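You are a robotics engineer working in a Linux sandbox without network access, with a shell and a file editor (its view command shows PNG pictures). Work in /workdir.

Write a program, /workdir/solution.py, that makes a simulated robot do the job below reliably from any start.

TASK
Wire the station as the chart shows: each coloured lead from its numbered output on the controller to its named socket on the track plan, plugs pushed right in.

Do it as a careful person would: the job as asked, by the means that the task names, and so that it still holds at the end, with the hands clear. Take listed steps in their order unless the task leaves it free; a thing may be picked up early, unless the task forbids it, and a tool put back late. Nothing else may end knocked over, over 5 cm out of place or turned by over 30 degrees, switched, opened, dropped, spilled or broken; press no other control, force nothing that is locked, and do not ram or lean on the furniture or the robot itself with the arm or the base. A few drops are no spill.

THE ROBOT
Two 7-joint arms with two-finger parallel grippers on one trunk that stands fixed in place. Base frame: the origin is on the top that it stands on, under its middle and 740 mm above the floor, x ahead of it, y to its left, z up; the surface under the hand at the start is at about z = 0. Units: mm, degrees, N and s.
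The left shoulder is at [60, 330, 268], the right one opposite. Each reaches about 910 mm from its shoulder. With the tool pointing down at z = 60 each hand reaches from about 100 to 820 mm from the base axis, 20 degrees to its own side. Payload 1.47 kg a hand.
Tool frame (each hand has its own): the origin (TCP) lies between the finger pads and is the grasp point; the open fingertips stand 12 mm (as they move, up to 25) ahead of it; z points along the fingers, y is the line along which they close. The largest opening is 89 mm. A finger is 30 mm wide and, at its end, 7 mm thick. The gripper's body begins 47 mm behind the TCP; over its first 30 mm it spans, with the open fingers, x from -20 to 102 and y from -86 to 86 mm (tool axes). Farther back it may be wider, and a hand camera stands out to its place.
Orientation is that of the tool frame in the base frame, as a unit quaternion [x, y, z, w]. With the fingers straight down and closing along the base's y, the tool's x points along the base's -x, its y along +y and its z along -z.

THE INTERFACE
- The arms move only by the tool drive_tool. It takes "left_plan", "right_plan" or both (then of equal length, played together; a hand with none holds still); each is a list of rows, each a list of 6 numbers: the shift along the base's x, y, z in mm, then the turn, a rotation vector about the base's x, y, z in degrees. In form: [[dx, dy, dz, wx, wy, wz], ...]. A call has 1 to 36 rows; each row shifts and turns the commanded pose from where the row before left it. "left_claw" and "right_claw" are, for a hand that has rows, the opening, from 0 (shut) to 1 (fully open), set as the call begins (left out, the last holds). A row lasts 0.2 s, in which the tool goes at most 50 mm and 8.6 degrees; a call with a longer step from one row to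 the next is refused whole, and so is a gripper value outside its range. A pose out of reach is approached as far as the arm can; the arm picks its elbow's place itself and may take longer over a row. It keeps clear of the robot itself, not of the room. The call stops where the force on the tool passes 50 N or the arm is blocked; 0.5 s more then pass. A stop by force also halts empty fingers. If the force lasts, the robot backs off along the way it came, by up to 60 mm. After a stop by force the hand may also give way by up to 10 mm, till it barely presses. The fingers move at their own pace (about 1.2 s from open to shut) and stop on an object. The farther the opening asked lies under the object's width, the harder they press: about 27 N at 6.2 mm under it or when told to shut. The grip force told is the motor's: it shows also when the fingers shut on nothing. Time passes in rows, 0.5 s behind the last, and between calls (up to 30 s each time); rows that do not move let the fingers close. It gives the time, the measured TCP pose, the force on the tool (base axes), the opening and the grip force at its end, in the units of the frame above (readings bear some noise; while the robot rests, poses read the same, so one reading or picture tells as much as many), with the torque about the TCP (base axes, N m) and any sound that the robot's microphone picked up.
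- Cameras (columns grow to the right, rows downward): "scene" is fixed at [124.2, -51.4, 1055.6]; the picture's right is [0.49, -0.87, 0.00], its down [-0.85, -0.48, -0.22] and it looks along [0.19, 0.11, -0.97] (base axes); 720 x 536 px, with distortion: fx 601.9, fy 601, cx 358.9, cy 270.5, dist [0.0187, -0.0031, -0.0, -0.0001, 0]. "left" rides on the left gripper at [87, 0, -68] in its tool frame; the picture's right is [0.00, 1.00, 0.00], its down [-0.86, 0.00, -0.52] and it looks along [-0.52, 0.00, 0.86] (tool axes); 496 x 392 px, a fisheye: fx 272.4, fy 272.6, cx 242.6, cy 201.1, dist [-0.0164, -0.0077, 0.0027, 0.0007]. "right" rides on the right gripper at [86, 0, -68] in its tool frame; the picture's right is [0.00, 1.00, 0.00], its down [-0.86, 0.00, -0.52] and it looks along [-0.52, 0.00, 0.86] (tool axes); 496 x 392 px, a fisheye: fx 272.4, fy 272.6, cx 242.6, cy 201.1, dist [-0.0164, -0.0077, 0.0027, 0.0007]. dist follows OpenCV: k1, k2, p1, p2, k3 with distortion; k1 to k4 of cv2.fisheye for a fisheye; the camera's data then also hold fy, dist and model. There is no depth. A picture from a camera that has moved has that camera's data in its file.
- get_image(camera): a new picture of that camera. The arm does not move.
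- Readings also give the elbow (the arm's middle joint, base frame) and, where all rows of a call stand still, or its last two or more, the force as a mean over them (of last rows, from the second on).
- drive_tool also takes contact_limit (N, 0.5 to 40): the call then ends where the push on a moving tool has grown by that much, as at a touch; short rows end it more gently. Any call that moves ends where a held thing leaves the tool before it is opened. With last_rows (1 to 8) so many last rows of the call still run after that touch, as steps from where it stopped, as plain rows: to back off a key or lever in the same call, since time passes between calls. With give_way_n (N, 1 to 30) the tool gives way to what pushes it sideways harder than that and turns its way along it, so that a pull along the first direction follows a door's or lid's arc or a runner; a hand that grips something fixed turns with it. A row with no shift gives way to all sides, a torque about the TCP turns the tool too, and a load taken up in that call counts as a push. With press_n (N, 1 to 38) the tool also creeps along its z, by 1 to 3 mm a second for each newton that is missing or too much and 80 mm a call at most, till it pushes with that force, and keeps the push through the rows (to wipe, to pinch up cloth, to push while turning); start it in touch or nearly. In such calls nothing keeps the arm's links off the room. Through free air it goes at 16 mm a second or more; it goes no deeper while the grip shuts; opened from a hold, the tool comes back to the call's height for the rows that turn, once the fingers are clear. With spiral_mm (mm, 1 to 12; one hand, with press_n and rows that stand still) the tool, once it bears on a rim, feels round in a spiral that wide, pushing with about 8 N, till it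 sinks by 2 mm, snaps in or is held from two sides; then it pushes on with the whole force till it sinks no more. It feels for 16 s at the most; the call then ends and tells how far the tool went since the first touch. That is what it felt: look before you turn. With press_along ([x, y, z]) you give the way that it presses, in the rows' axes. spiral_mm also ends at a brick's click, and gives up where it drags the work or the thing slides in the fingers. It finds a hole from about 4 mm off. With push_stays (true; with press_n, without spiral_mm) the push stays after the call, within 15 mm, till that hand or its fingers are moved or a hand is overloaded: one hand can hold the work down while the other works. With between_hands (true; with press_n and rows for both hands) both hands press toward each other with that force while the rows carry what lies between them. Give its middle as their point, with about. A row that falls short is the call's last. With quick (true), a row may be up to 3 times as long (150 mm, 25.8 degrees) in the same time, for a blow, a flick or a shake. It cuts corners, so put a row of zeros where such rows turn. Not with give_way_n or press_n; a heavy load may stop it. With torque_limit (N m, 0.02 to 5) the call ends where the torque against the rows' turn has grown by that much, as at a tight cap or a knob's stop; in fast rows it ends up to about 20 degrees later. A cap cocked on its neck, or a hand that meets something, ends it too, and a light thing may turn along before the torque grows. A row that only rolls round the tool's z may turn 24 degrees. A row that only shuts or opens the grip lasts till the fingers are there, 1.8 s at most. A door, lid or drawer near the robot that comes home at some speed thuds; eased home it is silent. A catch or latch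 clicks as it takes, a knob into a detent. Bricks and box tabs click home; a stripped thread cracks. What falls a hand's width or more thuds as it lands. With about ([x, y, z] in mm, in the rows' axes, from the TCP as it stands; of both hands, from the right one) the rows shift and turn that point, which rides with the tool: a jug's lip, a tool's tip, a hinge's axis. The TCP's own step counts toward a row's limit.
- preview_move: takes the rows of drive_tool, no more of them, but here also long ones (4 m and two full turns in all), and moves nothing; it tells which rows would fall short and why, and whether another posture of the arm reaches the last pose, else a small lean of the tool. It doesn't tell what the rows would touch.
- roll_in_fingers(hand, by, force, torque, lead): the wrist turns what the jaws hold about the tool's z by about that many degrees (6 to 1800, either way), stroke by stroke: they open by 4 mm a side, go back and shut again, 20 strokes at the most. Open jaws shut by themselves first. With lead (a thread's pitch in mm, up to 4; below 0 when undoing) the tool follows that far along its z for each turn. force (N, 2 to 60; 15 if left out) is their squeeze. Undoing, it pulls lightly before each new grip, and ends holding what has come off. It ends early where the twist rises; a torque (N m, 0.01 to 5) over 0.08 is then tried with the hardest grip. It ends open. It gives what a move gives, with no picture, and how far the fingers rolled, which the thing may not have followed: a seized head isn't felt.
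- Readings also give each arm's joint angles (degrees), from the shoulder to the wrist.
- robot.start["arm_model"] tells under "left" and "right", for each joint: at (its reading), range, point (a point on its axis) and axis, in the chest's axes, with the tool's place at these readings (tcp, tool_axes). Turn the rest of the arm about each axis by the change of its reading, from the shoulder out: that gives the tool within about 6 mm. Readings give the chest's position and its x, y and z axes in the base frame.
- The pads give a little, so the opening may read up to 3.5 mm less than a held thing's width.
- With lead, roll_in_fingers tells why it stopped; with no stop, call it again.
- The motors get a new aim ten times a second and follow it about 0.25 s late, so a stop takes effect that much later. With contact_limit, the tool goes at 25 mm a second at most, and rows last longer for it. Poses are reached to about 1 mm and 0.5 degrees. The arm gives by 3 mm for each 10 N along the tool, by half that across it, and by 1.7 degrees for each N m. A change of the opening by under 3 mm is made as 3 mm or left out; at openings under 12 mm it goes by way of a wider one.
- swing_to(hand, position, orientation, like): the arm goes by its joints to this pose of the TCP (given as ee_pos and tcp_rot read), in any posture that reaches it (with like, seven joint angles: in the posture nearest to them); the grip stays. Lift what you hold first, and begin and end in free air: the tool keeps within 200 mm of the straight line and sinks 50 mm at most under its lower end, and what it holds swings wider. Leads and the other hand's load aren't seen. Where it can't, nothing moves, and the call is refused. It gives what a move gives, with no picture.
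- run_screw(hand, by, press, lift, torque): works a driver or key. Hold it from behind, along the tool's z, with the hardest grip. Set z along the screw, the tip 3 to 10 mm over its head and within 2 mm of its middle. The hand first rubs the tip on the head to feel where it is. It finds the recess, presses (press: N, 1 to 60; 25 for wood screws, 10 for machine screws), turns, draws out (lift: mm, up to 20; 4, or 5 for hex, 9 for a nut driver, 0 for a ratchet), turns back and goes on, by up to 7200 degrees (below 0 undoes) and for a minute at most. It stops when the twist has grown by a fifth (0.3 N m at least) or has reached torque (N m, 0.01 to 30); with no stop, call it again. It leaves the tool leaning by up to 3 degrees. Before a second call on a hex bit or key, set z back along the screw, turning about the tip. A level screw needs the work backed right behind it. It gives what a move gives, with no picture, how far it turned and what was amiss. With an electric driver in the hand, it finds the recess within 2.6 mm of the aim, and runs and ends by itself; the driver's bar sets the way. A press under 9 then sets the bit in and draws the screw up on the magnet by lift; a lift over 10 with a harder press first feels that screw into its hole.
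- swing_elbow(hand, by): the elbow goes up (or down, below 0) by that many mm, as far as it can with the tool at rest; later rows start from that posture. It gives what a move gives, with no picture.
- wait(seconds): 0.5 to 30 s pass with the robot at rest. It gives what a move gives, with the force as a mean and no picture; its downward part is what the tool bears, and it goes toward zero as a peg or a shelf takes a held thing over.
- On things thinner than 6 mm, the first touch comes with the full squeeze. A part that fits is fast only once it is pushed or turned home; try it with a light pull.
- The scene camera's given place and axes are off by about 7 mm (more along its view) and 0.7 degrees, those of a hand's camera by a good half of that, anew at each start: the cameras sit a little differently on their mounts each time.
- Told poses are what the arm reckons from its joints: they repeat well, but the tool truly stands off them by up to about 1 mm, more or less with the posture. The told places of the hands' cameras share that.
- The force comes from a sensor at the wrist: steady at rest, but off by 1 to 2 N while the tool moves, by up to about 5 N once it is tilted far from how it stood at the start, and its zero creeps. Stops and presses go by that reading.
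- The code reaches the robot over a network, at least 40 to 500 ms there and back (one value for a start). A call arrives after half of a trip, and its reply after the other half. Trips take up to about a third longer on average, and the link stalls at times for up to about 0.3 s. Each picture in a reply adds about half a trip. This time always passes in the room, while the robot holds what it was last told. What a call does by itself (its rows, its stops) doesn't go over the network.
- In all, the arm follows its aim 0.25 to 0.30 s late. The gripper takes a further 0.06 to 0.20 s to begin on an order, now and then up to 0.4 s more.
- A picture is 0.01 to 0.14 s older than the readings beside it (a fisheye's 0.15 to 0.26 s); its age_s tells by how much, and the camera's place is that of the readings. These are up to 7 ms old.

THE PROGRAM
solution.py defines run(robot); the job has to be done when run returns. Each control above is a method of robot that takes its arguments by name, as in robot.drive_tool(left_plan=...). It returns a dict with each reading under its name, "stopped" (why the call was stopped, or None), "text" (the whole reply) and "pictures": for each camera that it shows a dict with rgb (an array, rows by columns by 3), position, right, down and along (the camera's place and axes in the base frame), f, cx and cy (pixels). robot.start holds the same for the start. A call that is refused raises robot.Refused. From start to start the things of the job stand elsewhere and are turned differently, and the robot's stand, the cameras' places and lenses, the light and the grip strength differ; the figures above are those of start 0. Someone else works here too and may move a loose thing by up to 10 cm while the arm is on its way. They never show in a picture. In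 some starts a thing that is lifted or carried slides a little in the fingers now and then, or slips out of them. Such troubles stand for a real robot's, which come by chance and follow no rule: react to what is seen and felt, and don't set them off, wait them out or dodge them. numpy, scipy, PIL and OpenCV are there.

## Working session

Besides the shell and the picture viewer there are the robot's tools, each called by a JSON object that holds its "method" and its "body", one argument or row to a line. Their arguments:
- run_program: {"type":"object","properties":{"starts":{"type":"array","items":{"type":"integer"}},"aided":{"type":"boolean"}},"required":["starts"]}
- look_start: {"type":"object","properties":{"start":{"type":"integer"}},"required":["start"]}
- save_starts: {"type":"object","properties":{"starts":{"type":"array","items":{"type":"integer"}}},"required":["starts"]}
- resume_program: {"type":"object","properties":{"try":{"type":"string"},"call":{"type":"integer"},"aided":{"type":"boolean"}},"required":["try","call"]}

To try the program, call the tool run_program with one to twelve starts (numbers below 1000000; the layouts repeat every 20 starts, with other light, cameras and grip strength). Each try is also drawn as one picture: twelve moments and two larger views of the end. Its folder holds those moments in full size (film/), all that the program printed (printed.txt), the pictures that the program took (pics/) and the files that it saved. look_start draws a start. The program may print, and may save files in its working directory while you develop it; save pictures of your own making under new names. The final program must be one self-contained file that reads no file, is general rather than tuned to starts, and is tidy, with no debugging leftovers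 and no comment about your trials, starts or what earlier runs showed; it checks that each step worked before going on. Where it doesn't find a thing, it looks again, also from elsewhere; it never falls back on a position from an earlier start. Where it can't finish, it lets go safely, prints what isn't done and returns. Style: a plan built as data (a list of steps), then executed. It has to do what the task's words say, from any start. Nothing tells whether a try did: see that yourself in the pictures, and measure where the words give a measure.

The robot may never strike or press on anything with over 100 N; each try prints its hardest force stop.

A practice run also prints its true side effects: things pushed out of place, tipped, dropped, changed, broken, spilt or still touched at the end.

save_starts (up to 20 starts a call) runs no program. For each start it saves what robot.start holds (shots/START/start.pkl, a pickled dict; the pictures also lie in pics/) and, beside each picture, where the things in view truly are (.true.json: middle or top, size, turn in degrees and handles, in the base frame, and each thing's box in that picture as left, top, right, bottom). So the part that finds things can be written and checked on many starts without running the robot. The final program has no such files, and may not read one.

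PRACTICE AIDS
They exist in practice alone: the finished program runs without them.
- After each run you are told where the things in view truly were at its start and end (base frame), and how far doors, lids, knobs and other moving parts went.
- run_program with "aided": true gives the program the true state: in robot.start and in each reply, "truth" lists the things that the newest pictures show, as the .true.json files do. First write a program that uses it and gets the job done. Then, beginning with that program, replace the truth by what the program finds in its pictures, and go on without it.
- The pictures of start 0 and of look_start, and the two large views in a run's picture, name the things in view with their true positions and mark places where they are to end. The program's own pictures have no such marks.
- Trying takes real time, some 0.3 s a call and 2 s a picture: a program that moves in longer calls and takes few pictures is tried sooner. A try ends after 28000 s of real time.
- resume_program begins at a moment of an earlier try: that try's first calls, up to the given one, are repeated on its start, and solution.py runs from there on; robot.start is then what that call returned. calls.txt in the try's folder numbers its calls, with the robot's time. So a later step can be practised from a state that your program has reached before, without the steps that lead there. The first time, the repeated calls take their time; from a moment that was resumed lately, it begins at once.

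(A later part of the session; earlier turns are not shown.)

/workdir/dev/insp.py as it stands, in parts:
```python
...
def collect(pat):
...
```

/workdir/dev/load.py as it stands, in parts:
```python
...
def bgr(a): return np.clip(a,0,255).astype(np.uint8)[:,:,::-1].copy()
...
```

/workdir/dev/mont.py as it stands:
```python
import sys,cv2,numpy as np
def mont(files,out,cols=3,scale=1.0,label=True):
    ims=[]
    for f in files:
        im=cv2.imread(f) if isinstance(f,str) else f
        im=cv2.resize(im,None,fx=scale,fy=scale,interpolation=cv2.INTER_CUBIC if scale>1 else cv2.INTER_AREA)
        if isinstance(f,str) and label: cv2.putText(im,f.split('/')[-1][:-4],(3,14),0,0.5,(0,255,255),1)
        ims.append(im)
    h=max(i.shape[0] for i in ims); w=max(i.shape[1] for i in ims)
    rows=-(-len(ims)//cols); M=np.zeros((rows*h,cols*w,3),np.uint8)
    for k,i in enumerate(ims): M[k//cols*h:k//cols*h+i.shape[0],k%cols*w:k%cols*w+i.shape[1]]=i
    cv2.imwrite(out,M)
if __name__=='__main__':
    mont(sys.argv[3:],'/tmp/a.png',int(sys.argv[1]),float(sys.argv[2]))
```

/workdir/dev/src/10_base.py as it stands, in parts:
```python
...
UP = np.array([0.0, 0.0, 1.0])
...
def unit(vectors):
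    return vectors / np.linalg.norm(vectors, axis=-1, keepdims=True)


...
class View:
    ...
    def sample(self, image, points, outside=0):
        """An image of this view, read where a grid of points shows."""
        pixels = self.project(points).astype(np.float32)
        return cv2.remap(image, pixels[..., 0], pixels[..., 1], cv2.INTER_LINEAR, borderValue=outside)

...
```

```bash
cd /workdir/dev; cat src/35_route.py; cat dbg.py inject.py insp.py
```

```text
# ---------------------------------------------------------------- planning how to take a plug and where to bring it

# The angle from the fingers to the pin. The hand leans back to pick a plug up and forward to plug it in.
PLUGGING_SLANTS = (20, 25, 30, 35, 42)
LAYING_SLANTS = (35, 55, 75, 90, -90, -70)
QUARTER_TURNS = (0, 90, 180, -90)
CARRY_HEIGHT = 155.0
RELEASE_OPENING = 23.0


@dataclass
class Hold:
    """Where a plug's middle is in tool axes, and its slant."""
    centre: np.ndarray
    slant: float

    @classmethod
    def ideal(cls, slant):
        """Held so that one corner of the fingertips clears the board, and the other the socket."""
        upward, _, ahead = turn("y", abs(slant)).T
        front, rear = np.array([HALF_FINGER, 0, FINGERTIP]), np.array([-HALF_FINGER, 0, FINGERTIP])
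        centre = (front @ ahead + 4 - HALF_BODY) * ahead + (rear @ upward + HALF_WIDTH - 1) * upward
        return cls(centre * [np.sign(slant), 1, 1], slant)

    def stance_for(self, plug):
        """The stance that puts the held plug where another one is."""
        lean = np.sign(self.slant) * (90 - plug.pitch) - self.slant
        return stance_with(self.centre, plug.centre, plug.yaw + 180 * (self.slant < 0), lean)

    def plug(self, tool):
        yaw, lean = tool.stance[3:]
        pitch = 90 - np.sign(self.slant) * (lean + self.slant)
        return Plug(tool.to_base(self.centre), yaw + 180 * (self.slant < 0), pitch)


@dataclass
class Route:
    """How an arm takes a plug: its posture over the plug, the slant, and how far the hand is yawed from the plug."""
    cost: float
    arm: Arm
    plug: Plug
    posture: np.ndarray
    slant: float
    skew: float


def grip_opening(skew):
    return 22 + 0.3 * abs((skew + 45) % 90 - 45)


def lifted(stance):
    return raised(stance, np.maximum(CARRY_HEIGHT - stance[..., 2], 0))


def drawn_back(stance):
    return stance - np.r_[tool_pose(stance).axes[:, 2] * 40, 0, 0]


def carry_path(start, ends):
    """Up, across and down, from a stance to each of several."""
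    ends = ends.copy()
    ends[..., 3] = start[3] + wrapped(ends[..., 3] - start[3])
    start = np.broadcast_to(start, ends.shape)
    return np.concatenate([np.linspace(start, lifted(start), 4)[1:], np.linspace(lifted(start), lifted(ends), 15)[1:],
                           np.linspace(lifted(ends), ends, 4)[1:]])


def delivery_costs(arm, joints, start, ends, blocks, cords):
    """The cost of carrying a plug to each end stance (columns) from each posture at the start (rows)."""
    path = carry_path(start, ends)
    postures, reached = arm.chain.follow(np.repeat(joints[:, None], len(ends), 1), path)
    hand = hand_crowding(tool_pose(path[2:]), RELEASE_OPENING, blocks).max(0)
    snags = 0.5 * cord_nearness(tool_pose(ends), cords)
    twist = np.abs(wrapped(ends[:, 3] - start[3])) / 181
    costs = arm.posture_cost(postures, blocks)
    return np.where(reached, costs.max(0) + costs[-1] + snags + penalty(hand, twist), np.inf)


def routes(arm, plug, goals, slants, blocks, cords):
    """The best route for each slant that can bring a plug to one of some goals (all in station axes)."""
    skews = np.array([0, -10, 10, -20, 20, -30, 30] if plug.pitch < 70 else QUARTER_TURNS)
    for slant in slants:
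        hold = Hold.ideal(slant)
        starts = [hold.stance_for(replace(plug, yaw=plug.yaw + skew).to_base(arm.station)) for skew in skews]
        grip_costs = [penalty(hand_crowding(tool_pose(raised(start, [1, 15])), grip_opening(skew), blocks).max())
                      + (skew % 90 > 0) * (skew / 25) ** 2 for skew, start in zip(skews, starts)]
        ends = np.array([hold.stance_for(goal.to_base(arm.station)) for goal in goals])
        ends = ends[hand_crowding(tool_pose(ends), RELEASE_OPENING, blocks) < 1]
        for choice in np.argsort(grip_costs)[:3]:
            if not np.isfinite(grip_costs[choice]) or not len(ends):
                break
            start = starts[choice]
            joints, costs = arm.postures(start, blocks, 8)
            if len(joints):
                deliveries = delivery_costs(arm, arm.chain.swayed(joints), start, ends, blocks, cords)
                costs = costs + np.maximum(*np.split(deliveries, 2)).min(1) + grip_costs[choice]
                if np.isfinite(costs.min()):
                    above = arm.chain.follow(joints[costs.argmin()], np.linspace(start, lifted(start), 4))[0][-1]
                    yield Route(costs.min(), arm, plug, above, slant, skews[choice])
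                    break


# ---- development logging
import pickle, time as _time, traceback
LOG = []
_log = open('log.pkl', 'wb')
LIMIT = 2300
_trace = open('trace.txt', 'w')
def note(*a):
    print(*a, file=_trace); _trace.flush()
_drive, _look, _swing, _read = Arm.drive, Arm.look, Arm.swing, Arm.read
_N = [0, 0.0]
def _fmt(v): return ' '.join('%.1f' % x for x in v)
def _r(self, reply):
    _read(self, reply); _N[1] = reply['t']; self.text = reply['text']
    if _N[1] > LIMIT: raise RuntimeError('practice time limit')
def _d(self, rows, opening=None, **o):
    want = self.aim
    for r in rows: want = want.stepped(r)
    s = _drive(self, rows, opening, **o); _N[0] += -(-len(rows) // 36)
    e = want.step_to(self.pose)
    note('   .%d t%.0f %s n=%d %s at %s err %s/%.1f F %s op %.1f J %s %s' % (_N[0], _N[1], self.hand[0], len(rows), {k: v for k, v in o.items() if k != 'press_along'} or '', _fmt(self.pose.at), _fmt(e[:3]), np.linalg.norm(e[3:]), _fmt(self.force), self.opening, self.joints.round().astype(int).tolist(), (s or '')[:90]))
    if 'heard' in self.text.lower() and 'snap' not in self.text or 'fell short' in (s or '') or 'left the' in (s or ''): note('      text:', ' '.join(l for l in self.text.split('\n') if not l.startswith(('left_', 'right_', 'chest', 't:')))[:500])
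    return s
def _l(self):
    v = _look(self); _N[0] += 2
    LOG.append(0); pickle.dump(dict(hand=self.hand, picture=v.picture, at=v.tool.at, axes=v.tool.axes, opening=v.opening, mount=self.mount.copy(), grey=self.grey.copy(), joints=self.joints, station=(self.station.at, self.station.axes)), _log); _log.flush()
    note('   .%d %s look #%d' % (_N[0], self.hand[0], len(LOG) - 1))
    return v
def _s(self, joints):
    _swing(self, joints); _N[0] += 1
    note('   .%d t%.0f %s swing at %s J %s off %.1f %s' % (_N[0], _N[1], self.hand[0], _fmt(self.pose.at), self.joints.round().astype(int).tolist(), np.abs(joints - self.joints).max(), self.stopped or ''))
Arm.drive, Arm.look, Arm.swing, Arm.read = _d, _l, _s, _r
def peek(arm): arm.look()
_run = run
def run(robot):
    try: _run(robot)
    except Exception as e:
        note(traceback.format_exc()); print('EXC', repr(e)[:200])
    finally:
        print('cpu %.0f t %.0f calls %d' % (_time.process_time(), _N[1], _N[0]))
# test harness: lifts two seated plugs and drops one plug per run
_ph, _carry, _init = Job.push_home, Job.carry, Job.__init__
def _i(self, robot):
    _init(self, robot); self.rng = np.random.default_rng(int(abs(robot.start['pictures']['scene']['position'][0]) * 1000))
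    self.lifts = set(self.rng.choice(14, 2, replace=False).tolist()); self.drop = int(self.rng.integers(14)); self.n = 0; self.c = 0
def _p(self, arm, seat):
    _ph(self, arm, seat)
    if self.n in self.lifts:
        z = arm.pose.at[2]
        arm.shift(UP * (seat[2] + 5.5 - arm.aim.at[2]), 0.05); note('INJECT lift %.1f F %s' % (arm.pose.at[2] - z, arm.force))
    self.n += 1
def _c(self, arm, hold, goals):
    self.c += 1
    if self.c - 1 == self.drop:
        move = arm.move
        def m(*st, **o):
            del arm.move
            k = int(self.rng.integers(3, len(st) - 1)); move(*st[:k], **o); arm.grip(20); arm.grip(0); note('INJECT drop', k, arm.pose.within(arm.station).at.round())
            return 'left the tool'
        arm.move = m
    return _carry(self, arm, hold, goals)
Job.__init__, Job.push_home, Job.carry = _i, _p, _c
# collects the low inspection views of all runs: list of (run, round, views, {(colour,socket):plug})
from load import *
def collect(pat):
    out=[]
    for d in sorted(glob.glob(f'/workdir/runs/{pat}')):
        run=d.split('/')[-1]; V=views(run); L=open(d+'/trace.txt').read().split('\n'); looks=[]; yaws={}; seated={}; rnd=0; prev=''
        for l in L:
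            if l.startswith('== '): key=tuple(l[3:].split(' ',1))
            if l.startswith('  carry'): yaw=float(l.split()[2])
            if 'push 2' in l and 'SNAP' in l and key[0]!='press': yaws[key]=yaw
            if 'look #' in l: looks.append(int(l.split('#')[1]))
            if 'seated?' in l:
                if 'seated?' not in prev:
                    vs=[V[i].within(V[i].station) for i in looks[-8:]]; out.append((run,rnd,vs,{})); rnd+=1
                w=l.split(); k=(w[1],w[2] if w[2]!='output' else 'output '+w[3]); out[-1][3][k]=seated_plug(k[1],yaws[k]-V[-1].station.yaw)
            prev=l
    return out
def patch(v,plug,img,px=.25):
    t=v.camera.at-plug.centre; a=unit(np.cross(UP,t)); ahead=unit(t*[1,1,0])
    return v.sample(img,plug.centre-13*UP+6*ahead+np.arange(44,-12,-px)[:,None,None]*UP+np.arange(-14,14,px)[None,:,None]*a)
```

```bash
cd /workdir/dev; cat src/50_job.py
```

```text
# ---------------------------------------------------------------- the job

SEARCH_PLACES = [Plug(np.array([x, y, BOARD_TOP]), 0.0) for x, y in (
    (50, 0), (40, 200), (40, -200), (40, 380), (40, -380), (150, 200), (150, -200), (-110, 170), (-110, -170))]
ELSEWHERE = np.array([(0, 0, 0), (-30, 25, 15), (20, -30, 0), (-25, -25, 30)])
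LOW_VIEWPOINTS = [(x, side * y, -side * yaw) for x, y, yaw in ((150, 270, 90), (20, 250, 65), (-90, 130, 35), (-110, 40, 0))
                  for side in (1, -1)]
HOPS = ((0, 0), (-2.5, 0), (-0.5, 2.3), (-0.5, -2.3), (2.5, 0), (-5, 0), (5, 0), (-3, 2.3), (-3, -2.3))
CORD_REACH = 275.0
DETOUR_COST = 2.0


class Job:
    """What is known of the station, and the steps of wiring it. Plugs are kept in station axes."""

    def __init__(self, robot):
        self.arms = [Arm(robot, hand) for hand in SIDE]
        self.doubt = (-85, 85)  # how far to either side the station may stand from where the arms take it to be
        self.wiring = {}
        self.loose = {colour: [] for colour in COLOURS}
        self.seated = {colour: {} for colour in COLOURS}
        self.proud = {}  # by colour and socket, how high each plug shows that does not look right in
        self.tolerated = dict.fromkeys(SOCKETS, 3.4)  # how high a plug that is right in may show
        self.attempt = 0
        self.tried = Counter()

    # ---- moving about

    def obstacles(self, arm, but=None, parked=False):
        blocks = [row for aside in self.doubt for row in furniture(arm.station.stepped(np.r_[0, aside, np.zeros(4)]))]
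        for colour in COLOURS:
            blocks += [plug_block(plug.to_base(arm.station))
                       for plug in [*self.loose[colour], *self.seated[colour].values()] if plug is not but]
        for other in self.arms:
            if other is not arm:
                blocks += other.blocks(PARKED if parked else other.joints)
        return blocks

    def cords(self, arm, but=None):
        return [cord_block(plug.to_base(arm.station))
                for plugs in self.seated.values() for plug in plugs.values() if plug is not but]

    def airspace(self, arm):
        """The obstacles of a travelling hand, which also stays over the cords."""
        return self.obstacles(arm) + self.cords(arm) + [block(arm.station, (-60, -460, 0), (230, 460, 105))]

    def park(self, arm):
        if np.abs(arm.joints - PARKED).max() > 10:
            arm.travel(PARKED, self.airspace(arm))

    def make_way(self, arm):
        for other in self.arms:
            if other is not arm:
                self.park(other)

    def look_from(self, arm, at, yaws, lean):
        """A view with the camera near a point (station axes), at the most comfortable of some yaws."""
        self.make_way(arm)
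        blocks, choices = self.airspace(arm), []
        for shift in np.roll(ELSEWHERE, -self.attempt, 0):
            for yaw in yaws:
                stance = stance_with(CAMERA, arm.station.to_base(at + shift), arm.station.yaw + yaw, lean)
                if hand_crowding(tool_pose(stance), arm.opening, blocks) < 1:
                    choices += zip(*arm.postures(stance, blocks, 1))
            if choices:
                arm.travel(min(choices, key=lambda choice: choice[1])[0], blocks)
                return arm.look()
        raise Trouble(f"the {arm.hand} camera cannot get to its viewpoint")

    def look_down(self, arm, x, y, z):
        at = (np.clip(x, -110, 160), y, z)
        return self.look_from(arm, at, arm.side * np.array([0, 30, 60, 90]), 15).within(arm.station)

    # ---- looking

    def locate_station(self, arm):
        """Find the station, and learn how the camera sits on its mount and how it renders colours."""
        side = arm.side
        if arm.opening < 88:
            arm.grip(89)
        views = [self.look_from(arm, (110, side * 60 - 30, 400), [side * 10], 15)]
        station = find_station(views[0])
        if station is None:
            raise Trouble("the station is not in view")
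        for other in self.arms if len(self.doubt) > 1 else [arm]:
            other.station = station
        self.doubt = (0,)
        for x, y, z, yaw, lean in ((70, 40, 270, 70, 10), (80, 130, 250, -15, 35), (-20, -130, 250, 20, -15)):
            views.append(self.look_from(arm, (x, side * y, z), [side * yaw], lean))
        arm.mount, arm.station = calibrate(views, station)
        arm.grey = board_grey(views[0].remounted(arm.mount), arm.station)
        note("station", arm.station.at.round(1), "%.2f" % arm.station.yaw, arm.mount.round(2))

    def lookalikes(self, arm, colour):
        """What has a lead's colour but is no loose plug: its seated end, and the white feet of the arms."""
        feet = [box_corners(arm.station.to_local(other.chain.points[0] * [1, 1, 0.1]), 60, 30) for other in self.arms]
        return feet + [box_corners(plug.centre + 4 * UP, 9, 19) for plug in self.seated[colour].values()]

    def locate_leads(self, arm):
        """Find the plugs on an arm's side of the board."""
        near = np.array([30, arm.side * 300, 260])
        views = [self.look_from(arm, near, [arm.side * 30], 15).within(arm.station)]
        for colour in COLOURS:
            found = self.loose[colour] + find_plugs(views, colour, near, 170, 2, self.lookalikes(arm, colour))
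            best = sorted(found, key=lambda plug: -plug.score)[:2]
            self.loose[colour] = sorted(best, key=lambda plug: abs(plug.centre[1]))

    def study_chart(self):
        arm = self.arms[(self.attempt + 1) % 2]
        self.wiring = read_chart(self.look_from(arm, (50, 0, 385), [0], -42), arm.station)

    def plugs_near(self, guess, colour):
        """The loose plugs of a colour round a guess, seen from both of its sides; the nearest first."""
        arm = min(self.arms, key=lambda arm: -arm.side * guess.centre[1])
        spots = sorted(guess.frame.to_base([(0, -65, 0), (0, 65, 0)]), key=lambda spot: arm.side * spot[1])
        views = [self.look_down(arm, x + 10, y, 230) for x, y, _ in spots]
        found = find_plugs(views, colour, guess.centre, 160, 2 - len(self.seated[colour]), self.lookalikes(arm, colour))
        return sorted((plug for plug in found if plug.score > (0.7 if self.attempt < 2 else 0.55)),
                      key=lambda plug: np.linalg.norm(plug.centre - guess.centre))

    def sight(self, colour):
        """A loose plug of a lead, looked for first where one was last."""
        known = self.loose[colour]
        last = (known + SEARCH_PLACES)[0].centre
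        for guess in known + sorted(SEARCH_PLACES, key=lambda place: np.linalg.norm(place.centre - last)):
            found = self.plugs_near(guess, colour)
            if found and (np.linalg.norm((found[0].centre - guess.centre)[:2]) > 45
                          or abs(np.sin(np.radians(found[0].yaw - guess.yaw))) > 0.6):
                guess = found[0]
                found = self.plugs_near(guess, colour)
            if found:
                unseen = [plug for plug in known if np.linalg.norm(plug.centre - guess.centre) > 100]
                self.loose[colour] = (found + unseen)[:2 - len(self.seated[colour])]
                return found[0]
        raise Trouble(f"no loose {colour} plug shows")

    def low_views(self):
        """Views of the boxes from all round, each by the nearer arm that can get there."""
        views = []
        for x, y, yaw in LOW_VIEWPOINTS[::2] + LOW_VIEWPOINTS[1::2]:
            for arm in sorted(self.arms, key=lambda arm: -arm.side * y):
                with suppress(Trouble):
                    views.append(self.look_from(arm, (x, y, 190), [yaw], -30).within(arm.station))
                    break
        if len(views) < len(LOW_VIEWPOINTS) / 2:
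            raise Trouble("too few viewpoints can be reached")
        return views

    def inspect(self):
        """See that every plug that was pushed in still stands in its socket, and right in."""
        views, self.proud = self.low_views(), {}
        for colour, plugs in self.seated.items():
            for socket, plug in list(plugs.items()):
                heights, fits = np.array([standing_height(view, colour, plug) for view in views]).T
                height = np.median(heights[fits >= min(0.85 * fits.max(), 0.7)])
                note("  seated?", colour, socket, "%.1f" % height, " ".join("%.1f/%.2f" % pair for pair in zip(heights, fits) if pair[1]))
                if fits.max() < 0.45:
                    self.loose[colour].append(plugs.pop(socket))
                elif height > self.tolerated[socket]:
                    self.proud[colour, socket] = height

    # ---- handling a plug

    def best_route(self, plug, goals, slants):
        """The easiest route, shunning what was tried before in this step."""
        found = [replace(route, cost=route.cost + self.tried[arm] / 2 + self.tried[arm, route.slant]) for arm in self.arms
                 for route in routes(arm, plug, goals, slants, self.obstacles(arm, plug, parked=True), self.cords(arm, plug))]
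        note(' | '.join('%s %.2f s%d k%d' % (r.arm.hand[0], r.cost, r.slant, r.skew) for r in sorted(found, key=lambda r: r.cost)[:4]))
        return min(found, key=lambda route: route.cost, default=None)

    def set_out(self, route):
        """Bring the hand over the plug of a route."""
        self.tried.update([route.arm, (route.arm, route.slant)])
        self.make_way(route.arm)
        route.arm.travel(route.posture, self.airspace(route.arm))

    def pick(self, route, colour):
        """From over a loose plug, have a close look, go down and take it; returns how it is held."""
        arm, hold, expected = route.arm, Hold.ideal(route.slant), route.plug.to_base(route.arm.station)
        arm.move(raised(hold.stance_for(replace(expected, yaw=expected.yaw + route.skew)), 55), opening=45, speed=0.5)
        seen = fit_plug([arm.look()], colour, expected, SLIDING)
        note("  close look", (seen.centre - expected.centre).round(1), "%.1f %.2f" % (seen.yaw - expected.yaw, seen.score))
        if seen.score < 0.5 or np.linalg.norm(seen.centre - expected.centre) > 7 or abs(seen.yaw - expected.yaw) > 12:
            raise Trouble(f"the {colour} plug is no longer where it was")
        stance = hold.stance_for(replace(seen, yaw=seen.yaw + route.skew))
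        arm.move(raised(stance, 45), opening=grip_opening(route.skew))
        arm.move(raised(stance, 14), speed=0.2, contact_limit=5)
        arm.settle(raised(stance, 14))
        touched = arm.move(raised(stance, -3), speed=0.04, contact_limit=3.5)
        if arm.pose.at[2] > stance[2] + 5:
            raise Trouble("the fingers met something over the plug")
        corners = arm.station.to_local(arm.pose.to_base([(-HALF_FINGER, 0, FINGERTIP), (HALF_FINGER, 0, FINGERTIP)]))
        higher = (corners[:, 2] - surface_height(route.plug.centre)).min()
        note("  down to", (arm.pose.at - stance[:3]).round(1), "touched" * bool(touched), "%.1f" % higher)
        if touched and abs(higher) < 1.5:  # the surface under the plug is now known by touch
            seen = seen.changed(np.r_[0, 0, higher, 0, 0])
        arm.grip(0)
        if not arm.holds_plug:
            raise Trouble("the fingers did not close on the plug")
        peek(arm)
        return replace(hold, centre=arm.pose.to_local(seen.centre) * [1, 0, 1])

    def carry(self, arm, hold, goals):
        """Bring the held plug over the goal that is easiest to get to; returns the stance that puts it there."""
        start = arm.aim.stance
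        ends = np.array([hold.stance_for(goal.to_base(arm.station)) for goal in goals])
        costs = delivery_costs(arm, arm.joints[None], start, raised(ends, 1.5), self.obstacles(arm), self.cords(arm))[0]
        paths = (carry_path(start, ends[index]) for index in np.argsort(costs)[:6] if np.isfinite(costs[index]))
        path = next((path for path in paths if arm.can_pass([*path, drawn_back(path[-1]), lifted(drawn_back(path[-1]))])), None)
        if path is None:
            raise Trouble("there is no way to carry the plug")
        note("  carry yaw %.0f cost %.2f" % (path[-1][3], costs.min()), "best %.0f" % ends[costs.argmin()][3])
        if arm.move(*path[:-3], speed=0.7, contact_limit=15) or not arm.holds_plug:
            raise Trouble("the plug was lost or held back on its way")
        return path[-1]

    def sighted_seat(self, arm, socket, seat):
        """The stance that seats the held plug, corrected halfway by where the socket shows from over it."""
        place = arm.station.to_base(SOCKETS[socket])
        spotted = spot_socket(arm.look(), place, socket in PLAN_SOCKETS, 4)
        note("  socket", None if spotted is None else ((spotted - place) @ turn("z", seat[3])).round(1))
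        return seat if spotted is None else seat + np.r_[(spotted - place) / 2, 0, 0]

    def sweep(self, arm, seat):
        """Brush any cord off the socket with the pin of the held plug."""
        spiral = [np.r_[turn("z", angle)[:2, 0] * min(angle / 60, 10), 0, 0, 0] for angle in range(0, 1000, 45)]
        if not arm.move(raised(seat, PIN + 6), speed=0.15, contact_limit=8):
            arm.move(*raised(seat + spiral, PIN + 1.8), speed=0.2, contact_limit=3)
            arm.shift(5 * UP, 0.1)

    def push(self, arm, seat, force):
        """Push the held plug down with a force; returns how high over its seat it stays."""
        arm.shift((seat[2] - 22 - arm.aim.at[2]) * UP, 0.035, contact_limit=force)
        note("    push", force, "short %.1f" % (arm.pose.at[2] - seat[2]), ((arm.pose.at - seat[:3]) @ turn("z", seat[3])[:, :2]).round(1), "SNAP" * arm.snapped)
        return arm.pose.at[2] - seat[2]

    def push_home(self, arm, seat):
        """Push the held plug into the socket under it, feeling for the hole in small hops, until it snaps."""
        for hop in HOPS:
            over = raised(seat + np.r_[turn("z", seat[3])[:, :2] @ hop, 0, 0], PIN + 5)
            if arm.move(over, speed=0.15, contact_limit=8) == FELL_SHORT:
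                break
            arm.settle(over)
            note("  hop", hop)
            mouth = min(self.push(arm, seat, 3.5), PIN + 1.5)
            self.push(arm, seat, 9)
            entered = arm.snapped or self.push(arm, seat, 16) < mouth - 1.5
            if entered:
                self.push(arm, seat, 28)
            if arm.snapped:
                return
            peek(arm)
            arm.shift((over[2] - arm.aim.at[2]) * UP, 0.1)
            if entered or not arm.holds_plug:
                break
        raise Trouble("the plug does not go in")

    def let_go(self, arm):
        """Open the fingers, draw them off the plug and rise."""
        arm.grip(max(arm.opening, RELEASE_OPENING))
        back = drawn_back(arm.aim.stance)
        for goal in (back, back, lifted(back)):
            if np.linalg.norm(goal[:3] - arm.aim.at) > 3:
                arm.shift(goal[:3] - arm.aim.at, 0.2, contact_limit=6)
        peek(arm)

    def resting_places(self, colour):
        """Places beside the boxes, off the other leads and within the cord's reach, where a plug can be laid down."""
        places = [Plug(np.array([x, side * y, BOARD_TOP + HALF_WIDTH]), -side * yaw)
                  for side in (-1, 1) for x in (0, 60) for y in (205, 240, 275) for yaw in (0, 40)]
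        places = [place for place in places
                  if all(np.linalg.norm(place.centre - plug.centre) < CORD_REACH for plug in self.seated[colour].values())]
        leads = [plug.along(np.arange(-170, 30, 10)) for plugs in self.loose.values() for plug in plugs]
        free = [place for place in places if all(np.linalg.norm(lead - place.centre, axis=1).min() > 24 for lead in leads)]
        return free or places

    def lay_down(self, arm, hold, places):
        """Set the held plug down at one of some places or, if it is held back, under where it got to."""
        with suppress(Trouble):
            self.carry(arm, hold, places)
        if arm.holds_plug:
            arm.shift(-hold.plug(arm.pose).centre[2] * UP, 0.1, contact_limit=3.5)

    @contextmanager
    def holding(self, route, colour):
        """Take a plug; afterwards lay it down, unless it has snapped into a socket, and let go."""
        arm = route.arm
        self.set_out(route)
        try:
            hold, arm.snapped = self.pick(route, colour), False
            self.loose[colour].remove(route.plug)
            origin = hold.plug(arm.pose.within(arm.station))
            try:
                yield hold
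            except Trouble as trouble:
                note("TROUBLE (holding)", trouble)
                if arm.holds_plug:
                    self.lay_down(arm, hold, [origin] + self.resting_places(colour))
                raise
            finally:
                if not arm.snapped:
                    left = hold.plug(arm.pose.within(arm.station))
                    self.loose[colour].insert(0, Plug(np.r_[left.centre[:2], BOARD_TOP], left.yaw))
        finally:
            self.let_go(arm)

    def route_to(self, colour, goals):
        """A route that brings a plug of a lead to a goal. One that lies awkwardly is first laid elsewhere."""
        for detours in itertools.count():
            plug = self.sight(colour)
            direct = self.best_route(plug, goals, PLUGGING_SLANTS)
            if direct and direct.cost < DETOUR_COST * (1 + detours + self.attempt):
                return direct
            places = self.resting_places(colour)
            detour = self.best_route(plug, places, LAYING_SLANTS) if detours < 2 else None
            if direct and not (detour and detour.cost + DETOUR_COST < direct.cost):
                return direct
            if detour is None:
                self.loose[colour].reverse()
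                raise Trouble(f"no hand can take the {colour} plug where it lies")
            with self.holding(detour, colour) as hold:
                self.lay_down(detour.arm, hold, places)

    def connect(self, colour, socket):
        """Bring one end of a lead into a socket."""
        note("==", colour, socket)
        goals = [seated_plug(socket, yaw) for yaw in range(-180, 180, 15)]
        route = self.route_to(colour, goals)
        with self.holding(route, colour) as hold:
            arm = route.arm
            seat = self.sighted_seat(arm, socket, self.carry(arm, hold, goals))
            if self.attempt:
                self.sweep(arm, seat)
            self.push_home(arm, seat)
            self.seated[colour][socket] = seated_plug(socket, seat[3] - arm.station.yaw)

    def press(self, colour, socket):
        """Take hold of a plug that stands proud of its socket and push it right in."""
        note("== press", colour, socket)
        plug, height = self.seated[colour][socket], self.proud[colour, socket]
        route = self.best_route(plug, [replace(plug, yaw=plug.yaw + skew) for skew in QUARTER_TURNS], PLUGGING_SLANTS)
        if route is None:
            raise Trouble(f"no hand can take the {colour} plug where it stands")
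        arm = route.arm
        seat = Hold.ideal(route.slant).stance_for(replace(plug, yaw=plug.yaw + route.skew).to_base(arm.station))
        stance = raised(seat, height)
        self.set_out(route)
        arm.move(lifted(drawn_back(stance)), opening=RELEASE_OPENING)
        try:
            if arm.move(drawn_back(stance), stance, speed=0.2, contact_limit=6):
                raise Trouble("the fingers met something over the plug")
            arm.settle(stance)
            arm.grip(0)
            peek(arm)
            if not arm.holds_plug:
                raise Trouble("the fingers did not close on the plug")
            arm.snapped = False
            self.push(arm, seat, 28)
        finally:
            self.let_go(arm)
        if not arm.snapped and height < 5.5:  # it was right in already, and only shows high
            self.tolerated[socket] = height + 1

    # ---- the plans

    def preparation(self):
        plan = []
        for arm in self.arms:
            plan += [Step(f"find the station with the {arm.hand} camera", partial(self.locate_station, arm)),
                     Step(f"find the leads on the {arm.hand}", partial(self.locate_leads, arm))]
        return plan + [Step("read the chart", self.study_chart)]

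    def connections(self):
        """The steps still to do: the leads that lie nearest first, and of each its nearer socket first."""
        lying = {colour: (plugs + SEARCH_PLACES)[0].centre for colour, plugs in self.loose.items()}
        return [Step(f"plug the {colour} lead into {socket}", partial(self.connect, colour, socket), tries=6)
                for colour in sorted(self.wiring, key=lambda colour: abs(lying[colour][1]))
                for socket in sorted(self.wiring[colour], key=lambda name: np.linalg.norm(SOCKETS[name] - lying[colour]))
                if socket not in self.seated[colour]]

    def pressings(self):
        return [Step(f"push the {colour} plug right into {socket}", partial(self.press, colour, socket))
                for colour, socket in self.proud]

    def ending(self):
        return [Step(f"bring the {arm.hand} hand clear", partial(self.park, arm)) for arm in reversed(self.arms)]

    def execute(self, plan):
        """Do the steps of a plan, each until it works or its tries are spent; returns those that are not done."""
        undone = []
        for step in plan:
            self.tried.clear()
            for self.attempt in range(step.tries):
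                try:
                    step.action()
                    break
                except Trouble as trouble:
                    note("TROUBLE", trouble)
            else:
                undone.append(step)
        return undone


@dataclass
class Step:
    purpose: str
    action: object
    tries: int = 4


def run(robot):
    job = Job(robot)
    undone = job.execute(job.preparation())
    if not undone:
        work = job.connections()
        for _ in range(4):
            job.execute(work)
            undone = job.execute([Step("inspect the plugs", job.inspect)])
            work = job.connections() + job.pressings()
            if not work:
                break
        undone += work
    undone += job.execute(job.ending())
    print("\n".join(f"Not done: {step.purpose}" for step in undone) or "The station is wired.")
```

```bash
cd /workdir/dev; cat load.py; cat t28.py; cat t26.py; ls ../runs | tail -30; ls ../runs/017_start54; cat sm.py | head -40
```

```text
import glob,pickle,time,json,re,sys
for _f in sorted(glob.glob('/workdir/dev/src/*.py')): exec(compile(open(_f).read(),_f,'exec'))
from mont import mont
def note(*a): print(*a)
np.set_printoptions(precision=2,suppress=True,linewidth=170)
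def entries(run):
    f=open(glob.glob(f'/workdir/runs/{run}/log.pkl')[0],'rb'); L=[]
    while True:
        try: e=pickle.load(f)
        except Exception: return L
        L+=e if isinstance(e,list) else [e]
def views(run):
    L=entries(run); out=[]
    for e in L:
        v=View(e['picture'],Pose(e['at'],e['axes']),e['opening'],e['mount'],e.get('grey',np.full(3,100.))); v.hand=e['hand']; v.mount=e['mount']; v.station=None if e['station'] is None else Pose(*e['station']); v.joints=e.get('joints')
        out.append(v)
    return out
def bgr(a): return np.clip(a,0,255).astype(np.uint8)[:,:,::-1].copy()
def show(run,idx,cols=4,scale=1.0,crop=None):
    V=views(run); ims=[]
    for i in idx:
        im=bgr(V[i].picture['rgb'])
        if crop: im=im[crop[0]:crop[1],crop[2]:crop[3]].copy()
        cv2.putText(im,'#%d'%i,(3,14),0,0.5,(0,255,255),1); ims.append(im)
    mont(ims,'/tmp/a.png',cols,scale)
def overlay(v,S,k=2):
    im=cv2.resize(bgr(v.picture['rgb']*1.3),None,fx=k,fy=k,interpolation=cv2.INTER_CUBIC)
    def poly(P,c): cv2.polylines(im,[((v.project(S.to_base(P))+0.5)*k*8-4).astype(np.int32)],True,c,1,cv2.LINE_AA,3)
    a=np.linspace(0,6.28,16)
    for p in SOCKETS.values(): poly(np.array(p)+3.3*np.c_[np.cos(a),np.sin(a),0*a],(0,255,255))
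    for lo,hi in (CONTROLLER,TRACK_PLAN,BOARD):
        c=np.array([[lo[0],lo[1],hi[2]],[hi[0],lo[1],hi[2]],[hi[0],hi[1],hi[2]],[lo[0],hi[1],hi[2]]])
        poly(np.vstack([np.linspace(c[i],c[(i+1)%4],30) for i in range(4)]),(255,0,255))
    return im
from load import *
V=views(sys.argv[1]); ims=[]; s=sys.argv[3]
for i in eval(sys.argv[2]):
    v=V[i].within(V[i].station); p=seated_plug(s); t=v.camera.at-p.centre; a=unit(np.cross(UP,t)); u=unit(np.cross(t,a))
    g=p.centre+np.arange(30,-28,-.2)[:,None,None]*u+np.arange(-22,22,.2)[None,:,None]*a
    im=bgr(v.sample(v.picture['rgb'].astype(np.float32),g)*1.3)
    b=(p.centre-13*UP-g[0,0]); cv2.circle(im,(int(b@a/.2),int(-b@u/.2)),2,(255,0,255),-1)
    cv2.putText(im,'#%d el%d az%d'%(i,np.degrees(np.arcsin(unit(t)[2])),np.degrees(np.arctan2(t[1],t[0]))),(3,14),0,0.5,(0,255,255),1); ims.append(im)
mont(ims,'/tmp/a.png',7,1)
from load import *
from multiprocessing import Pool
def gap(view,likeness,plug):
    toward=view.camera.at-plug.centre; ahead=unit(toward*[1,1,0]); aside=np.cross(UP,ahead)
    feet=plug.centre-HALF_BODY*UP+np.outer([-2.5,0,2.5],aside)+np.arange(0,10,.1)[:,None,None]*ahead
    inside=(np.abs(plug.frame.to_local(feet))[...,1:].max(-1)<5.6)&(np.linalg.norm(plug.frame.to_local(feet)[...,1:],axis=-1)<7.2)
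    feet=feet[inside.sum(0),range(3)]
    zs=np.arange(-6,20,.25)
    pts=feet+zs[:,None,None]*UP
    prof=view.sample(likeness,pts).mean(1); clear=view.sample(view.clear(),pts).min()
    c=np.cumsum(prof-0.5); k=c.argmin()
    q=(prof[k:].mean()-prof[:k+1].mean())
    return zs[k],q*clear,np.degrees(np.arcsin(unit(toward)[2])),np.linalg.norm(toward)
def one(run):
    V=views(run); L=open(f'/workdir/runs/{run}/trace.txt').read().split('\n'); yaws={}; done=[]; out=[]; snap=False
    for l in L:
        if l.startswith('== '): key=tuple(l[3:].split(' ',1)); snap=False
        if l.startswith('  carry'): yaws[key]=float(l.split()[2])
        if 'push 28' in l and 'SNAP' in l: snap=True; done.append(key)
        m=re.search(r'look #(\d+)',l)
        if m and done:
            v=V[int(m[1])]; S=v.station; v=v.within(S)
            if v.opening<20: continue
            for k in done:
                p=seated_plug(k[1],yaws[k]-S.yaw); t=v.camera.at-p.centre
                if unit(t)[2]>0.8 or np.linalg.norm(t)>330: continue
                g=gap(v,colour_likeness(v.rgb,k[0]),p)
                if g[1]>0.6: out.append((int(run[9:]),int(m[1]),k,*g))
    return out
if __name__=='__main__':
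  with Pool(2) as p: R=sum(p.map(one,['016_start%d'%s for s in (20,21,24,26,28,33,34,38,39)]),[])
  pickle.dump(R,open('/tmp/R.pkl','wb'))
  A=np.array([r[3:] for r in R]); print(len(A))
  for lo,hi in ((0,30),(30,40),(40,47),(47,55)):
    for d0,d1 in ((0,170),(170,240),(240,330)):
        m=(A[:,2]>=lo)&(A[:,2]<hi)&(A[:,3]>=d0)&(A[:,3]<d1)
        if m.sum()>3: print(lo,d0,m.sum(),np.percentile(A[m,0],[2,16,50,84,98]))
  for c in COLOURS: print(c,np.percentile([r[3] for r in R if r[2][0]==c],[2,16,50,84,98]))
  for n,k in ((24,'EAST'),(34,'YARD'),(20,'output 6'),(28,'output 6')): print(n,k,[(r[1],r[3]) for r in R if r[0]==n and r[2][1]==k])
008_start0
009_start0
010_start0
011_start0
011_start17
011_start7
012_start0
013_start7
014_start0
015_start17
016_start20
016_start21
016_start23
016_start24
016_start26
016_start27
016_start28
016_start33
016_start34
016_start37
016_start38
016_start39
017_start42
017_start43
017_start47
017_start51
017_start53
017_start54
017_start57
017_start59
calls.txt
film
film.png
log.pkl
pics
printed.txt
solution.py
trace.txt
# one line per run: troubles per step
import sys,glob,re
for f in sorted(glob.glob(f'/workdir/runs/{sys.argv[1]}/trace.txt')):
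    s=''; 
    for l in open(f):
        l=l.rstrip()
        if l.startswith('=='): w=l.split(); s+=' '+('P' if w[1]=='press' else w[1][:2])+w[-1][:3]
        elif l.startswith('TROUBLE') and '(holding)' not in l:
            k=[c for t,c in (('no longer','M'),('met something','F'),('did not close','C'),('lost or held','L'),('not go in','N'),('no way to carry','W'),('no hand can','H'),('no loose','S'),('stopped on','B'),('no free way','P'),('viewpoint','V'),('refuses','R')) if t in l]
            s+='!'+(k[0] if k else '['+l[8:50]+']')
        elif l.startswith('INJECT'): s+='<'+l.split()[1]+'>'
        elif l.startswith('  hop') and '(0, 0)' not in l: s+='+'
    print(f.split('/')[-2][9:],s)
```

```bash
cd /workdir/dev; nproc; free -g
```

```text
2
               total        used        free      shared  buff/cache   available
Mem:               3           0           2           0           0           3
Swap:              0           0           0
```

```bash
cd /workdir/dev; python3 sm.py '017*'; for r in 42 43 47 51 53 54 57 59; do echo $r; grep -E "^==|INJECT lift" ../runs/017_start$r/trace.txt | grep -B1 INJECT | grep -v '^--' | paste - -; done; cat ../runs/017_start54/printed.txt | head -20; ls ../runs/017_start54/pics | head -3
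```

```text
42  grWES<drop>!L grWES!C grWES!C grWES!C grWES!C grWES!C gr5!C gr5!C gr5!C gr5!C gr5!C gr5!C reMAI re3 bl1 blLOO pu7 puSIG wh4 whEAS yeYAR<lift> ye2 orLAM<lift> or6 grWES!C grWES!C grWES!C grWES!C grWES!C grWES!C gr5!C gr5!C gr5!C gr5!C gr5!C gr5!C PSIG grWES!C grWES!C grWES!C grWES!C grWES!C grWES!C gr5!C gr5!C gr5!C gr5!C gr5
43  grWES gr5 reMAI<drop>!L reMAI!H reMAI re3!H re3!H re3!H re3!H re3!H re3!H bl1 blLOO<lift> pu7 puSIG wh4 whEAS yeYAR<lift> ye2 orLAM or6 whEAS!R whEAS!R whEAS!M whEAS!H whEAS!R whEAS!H re3!H re3!H re3!H re3!H re3!H re3!H PYAR PSIG whEAS!R whEAS!R whEAS!R whEAS!R whEAS!H whEAS!H re3!H re3!H re3!H re3!H re3!H re3!H PYAR re3!H re3!H re3!H re3!H re3!H re3!H whEAS!R whEAS
47  grWES<lift> gr5 reMAI re3 bl1 blLOO pu7 puSIG<drop>!L puSIG<lift> wh4 whEAS yeYAR ye2 orLAM or6 PWES PLOO PSIG
51  grWES+ gr5 reMAI re3 bl1<lift> blLOO pu7 puSIG wh4 whEAS yeYAR<lift> ye2 orLAM or6<drop>!L or6 bl1!C bl1!M bl1!M bl1!S bl1!C bl1!S bl1!S bl1!S bl1!M bl1!S bl1
53  reMAI re3 grWES gr5<lift> bl1 blLOO pu7 puSIG wh4 whEAS yeYAR<drop>!L yeYAR ye2 orLAM or6<lift> PYAR
54  reMAI re3 grWES<lift> gr5!F gr5!F gr5 bl1 blLOO pu7 puSIG wh4<drop>!L wh4+ whEAS!R whEAS!R whEAS yeYAR ye2<lift> orLAM or6 P2 P4 PLOO PEAS
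57  grWES gr5 reMAI re3 bl1 blLOO pu7 puSIG<lift> wh4 whEAS yeYAR ye2<drop>!L ye2!S ye2!M ye2!F ye2!F ye2!F orLAM or6<lift> ye2!F ye2!F ye2!H ye2!C ye2!F ye2!F whEAS!S whEAS!S whEAS!H whEAS!M whEAS!M whEAS!H pu7++++++++!N pu7 puSIG
59  reMAI+ re3<drop>!L re3 grWES gr5 bl1 blLOO pu7 puSIG<lift> wh4<lift> whEAS yeYAR ye2 orLAM or6 P4 PEAS PEAS PEAS
42
== yellow YARD	INJECT lift 0.6 F [ 3.9  2.  -6.7]
== orange LAMPS	INJECT lift 0.2 F [ 2.7 -3.8 -7. ]
43
== blue LOOP	INJECT lift 1.5 F [ 3.6 -2.7 -7.5]
== yellow YARD	INJECT lift 0.8 F [ 2.1 -1.2 -7.9]
47
== green WEST	INJECT lift 3.3 F [ 1.6  2.8 -7.3]
== purple SIGNAL	INJECT lift 3.5 F [ 3.1  3.6 -7.3]
51
== blue output 1	INJECT lift 2.3 F [-0.6 -0.7 -6.8]
== yellow YARD	INJECT lift 3.0 F [ 0.3 -1.  -7.4]
53
== green output 5	INJECT lift 1.4 F [-3.7 -2.7 -7.2]
== orange output 6	INJECT lift 2.0 F [-2.6  0.9 -6.3]
54
== green WEST	INJECT lift 3.6 F [ 2.5  6.  -7.4]
== yellow output 2	INJECT lift 3.0 F [-2.1  3.6 -7.1]
57
== purple SIGNAL	INJECT lift 9.1 F [-1.9  0.2  2.8]
== orange output 6	INJECT lift 3.2 F [ 2.6 -3.3 -7.4]
59
== purple SIGNAL	INJECT lift 0.5 F [ 0.8 -3.4 -7.6]
== white output 4	INJECT lift 2.5 F [-2.6 -2.2 -7.6]
The station is wired.
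cpu 74 t 1604 calls 814
000_left.json
000_left.png
000_right.json
```

```bash
cd /workdir/dev; cat > t29.py <<'E'
from insp import *
D=collect('017_start'+sys.argv[1]); run,rnd,vs,plugs=D[int(sys.argv[2])]
ims=[]
for k,p in plugs.items():
    if not any(k[1].endswith(s) for s in sys.argv[3].split(',')): continue
    for i,v in enumerate(vs):
        t=v.camera.at-p.centre; a=unit(np.cross(UP,t)); u=unit(np.cross(t,a))
        g=p.centre+np.arange(26,-24,-.25)[:,None,None]*u+np.arange(-17,17,.25)[None,:,None]*a
        im=bgr(v.sample(v.rgb,g)*130)
        cv2.putText(im,'%d e%d d%d'%(i,np.degrees(np.arcsin(unit(t)[2])),np.linalg.norm(t)),(3,12),0,0.45,(0,255,255),1); ims.append(im)
mont(ims,'/tmp/a.png',8,1)
E
python3 t29.py 47 0 WEST,EAST,SIGNAL,LOOP,4,2
```

```text
(no output)
```

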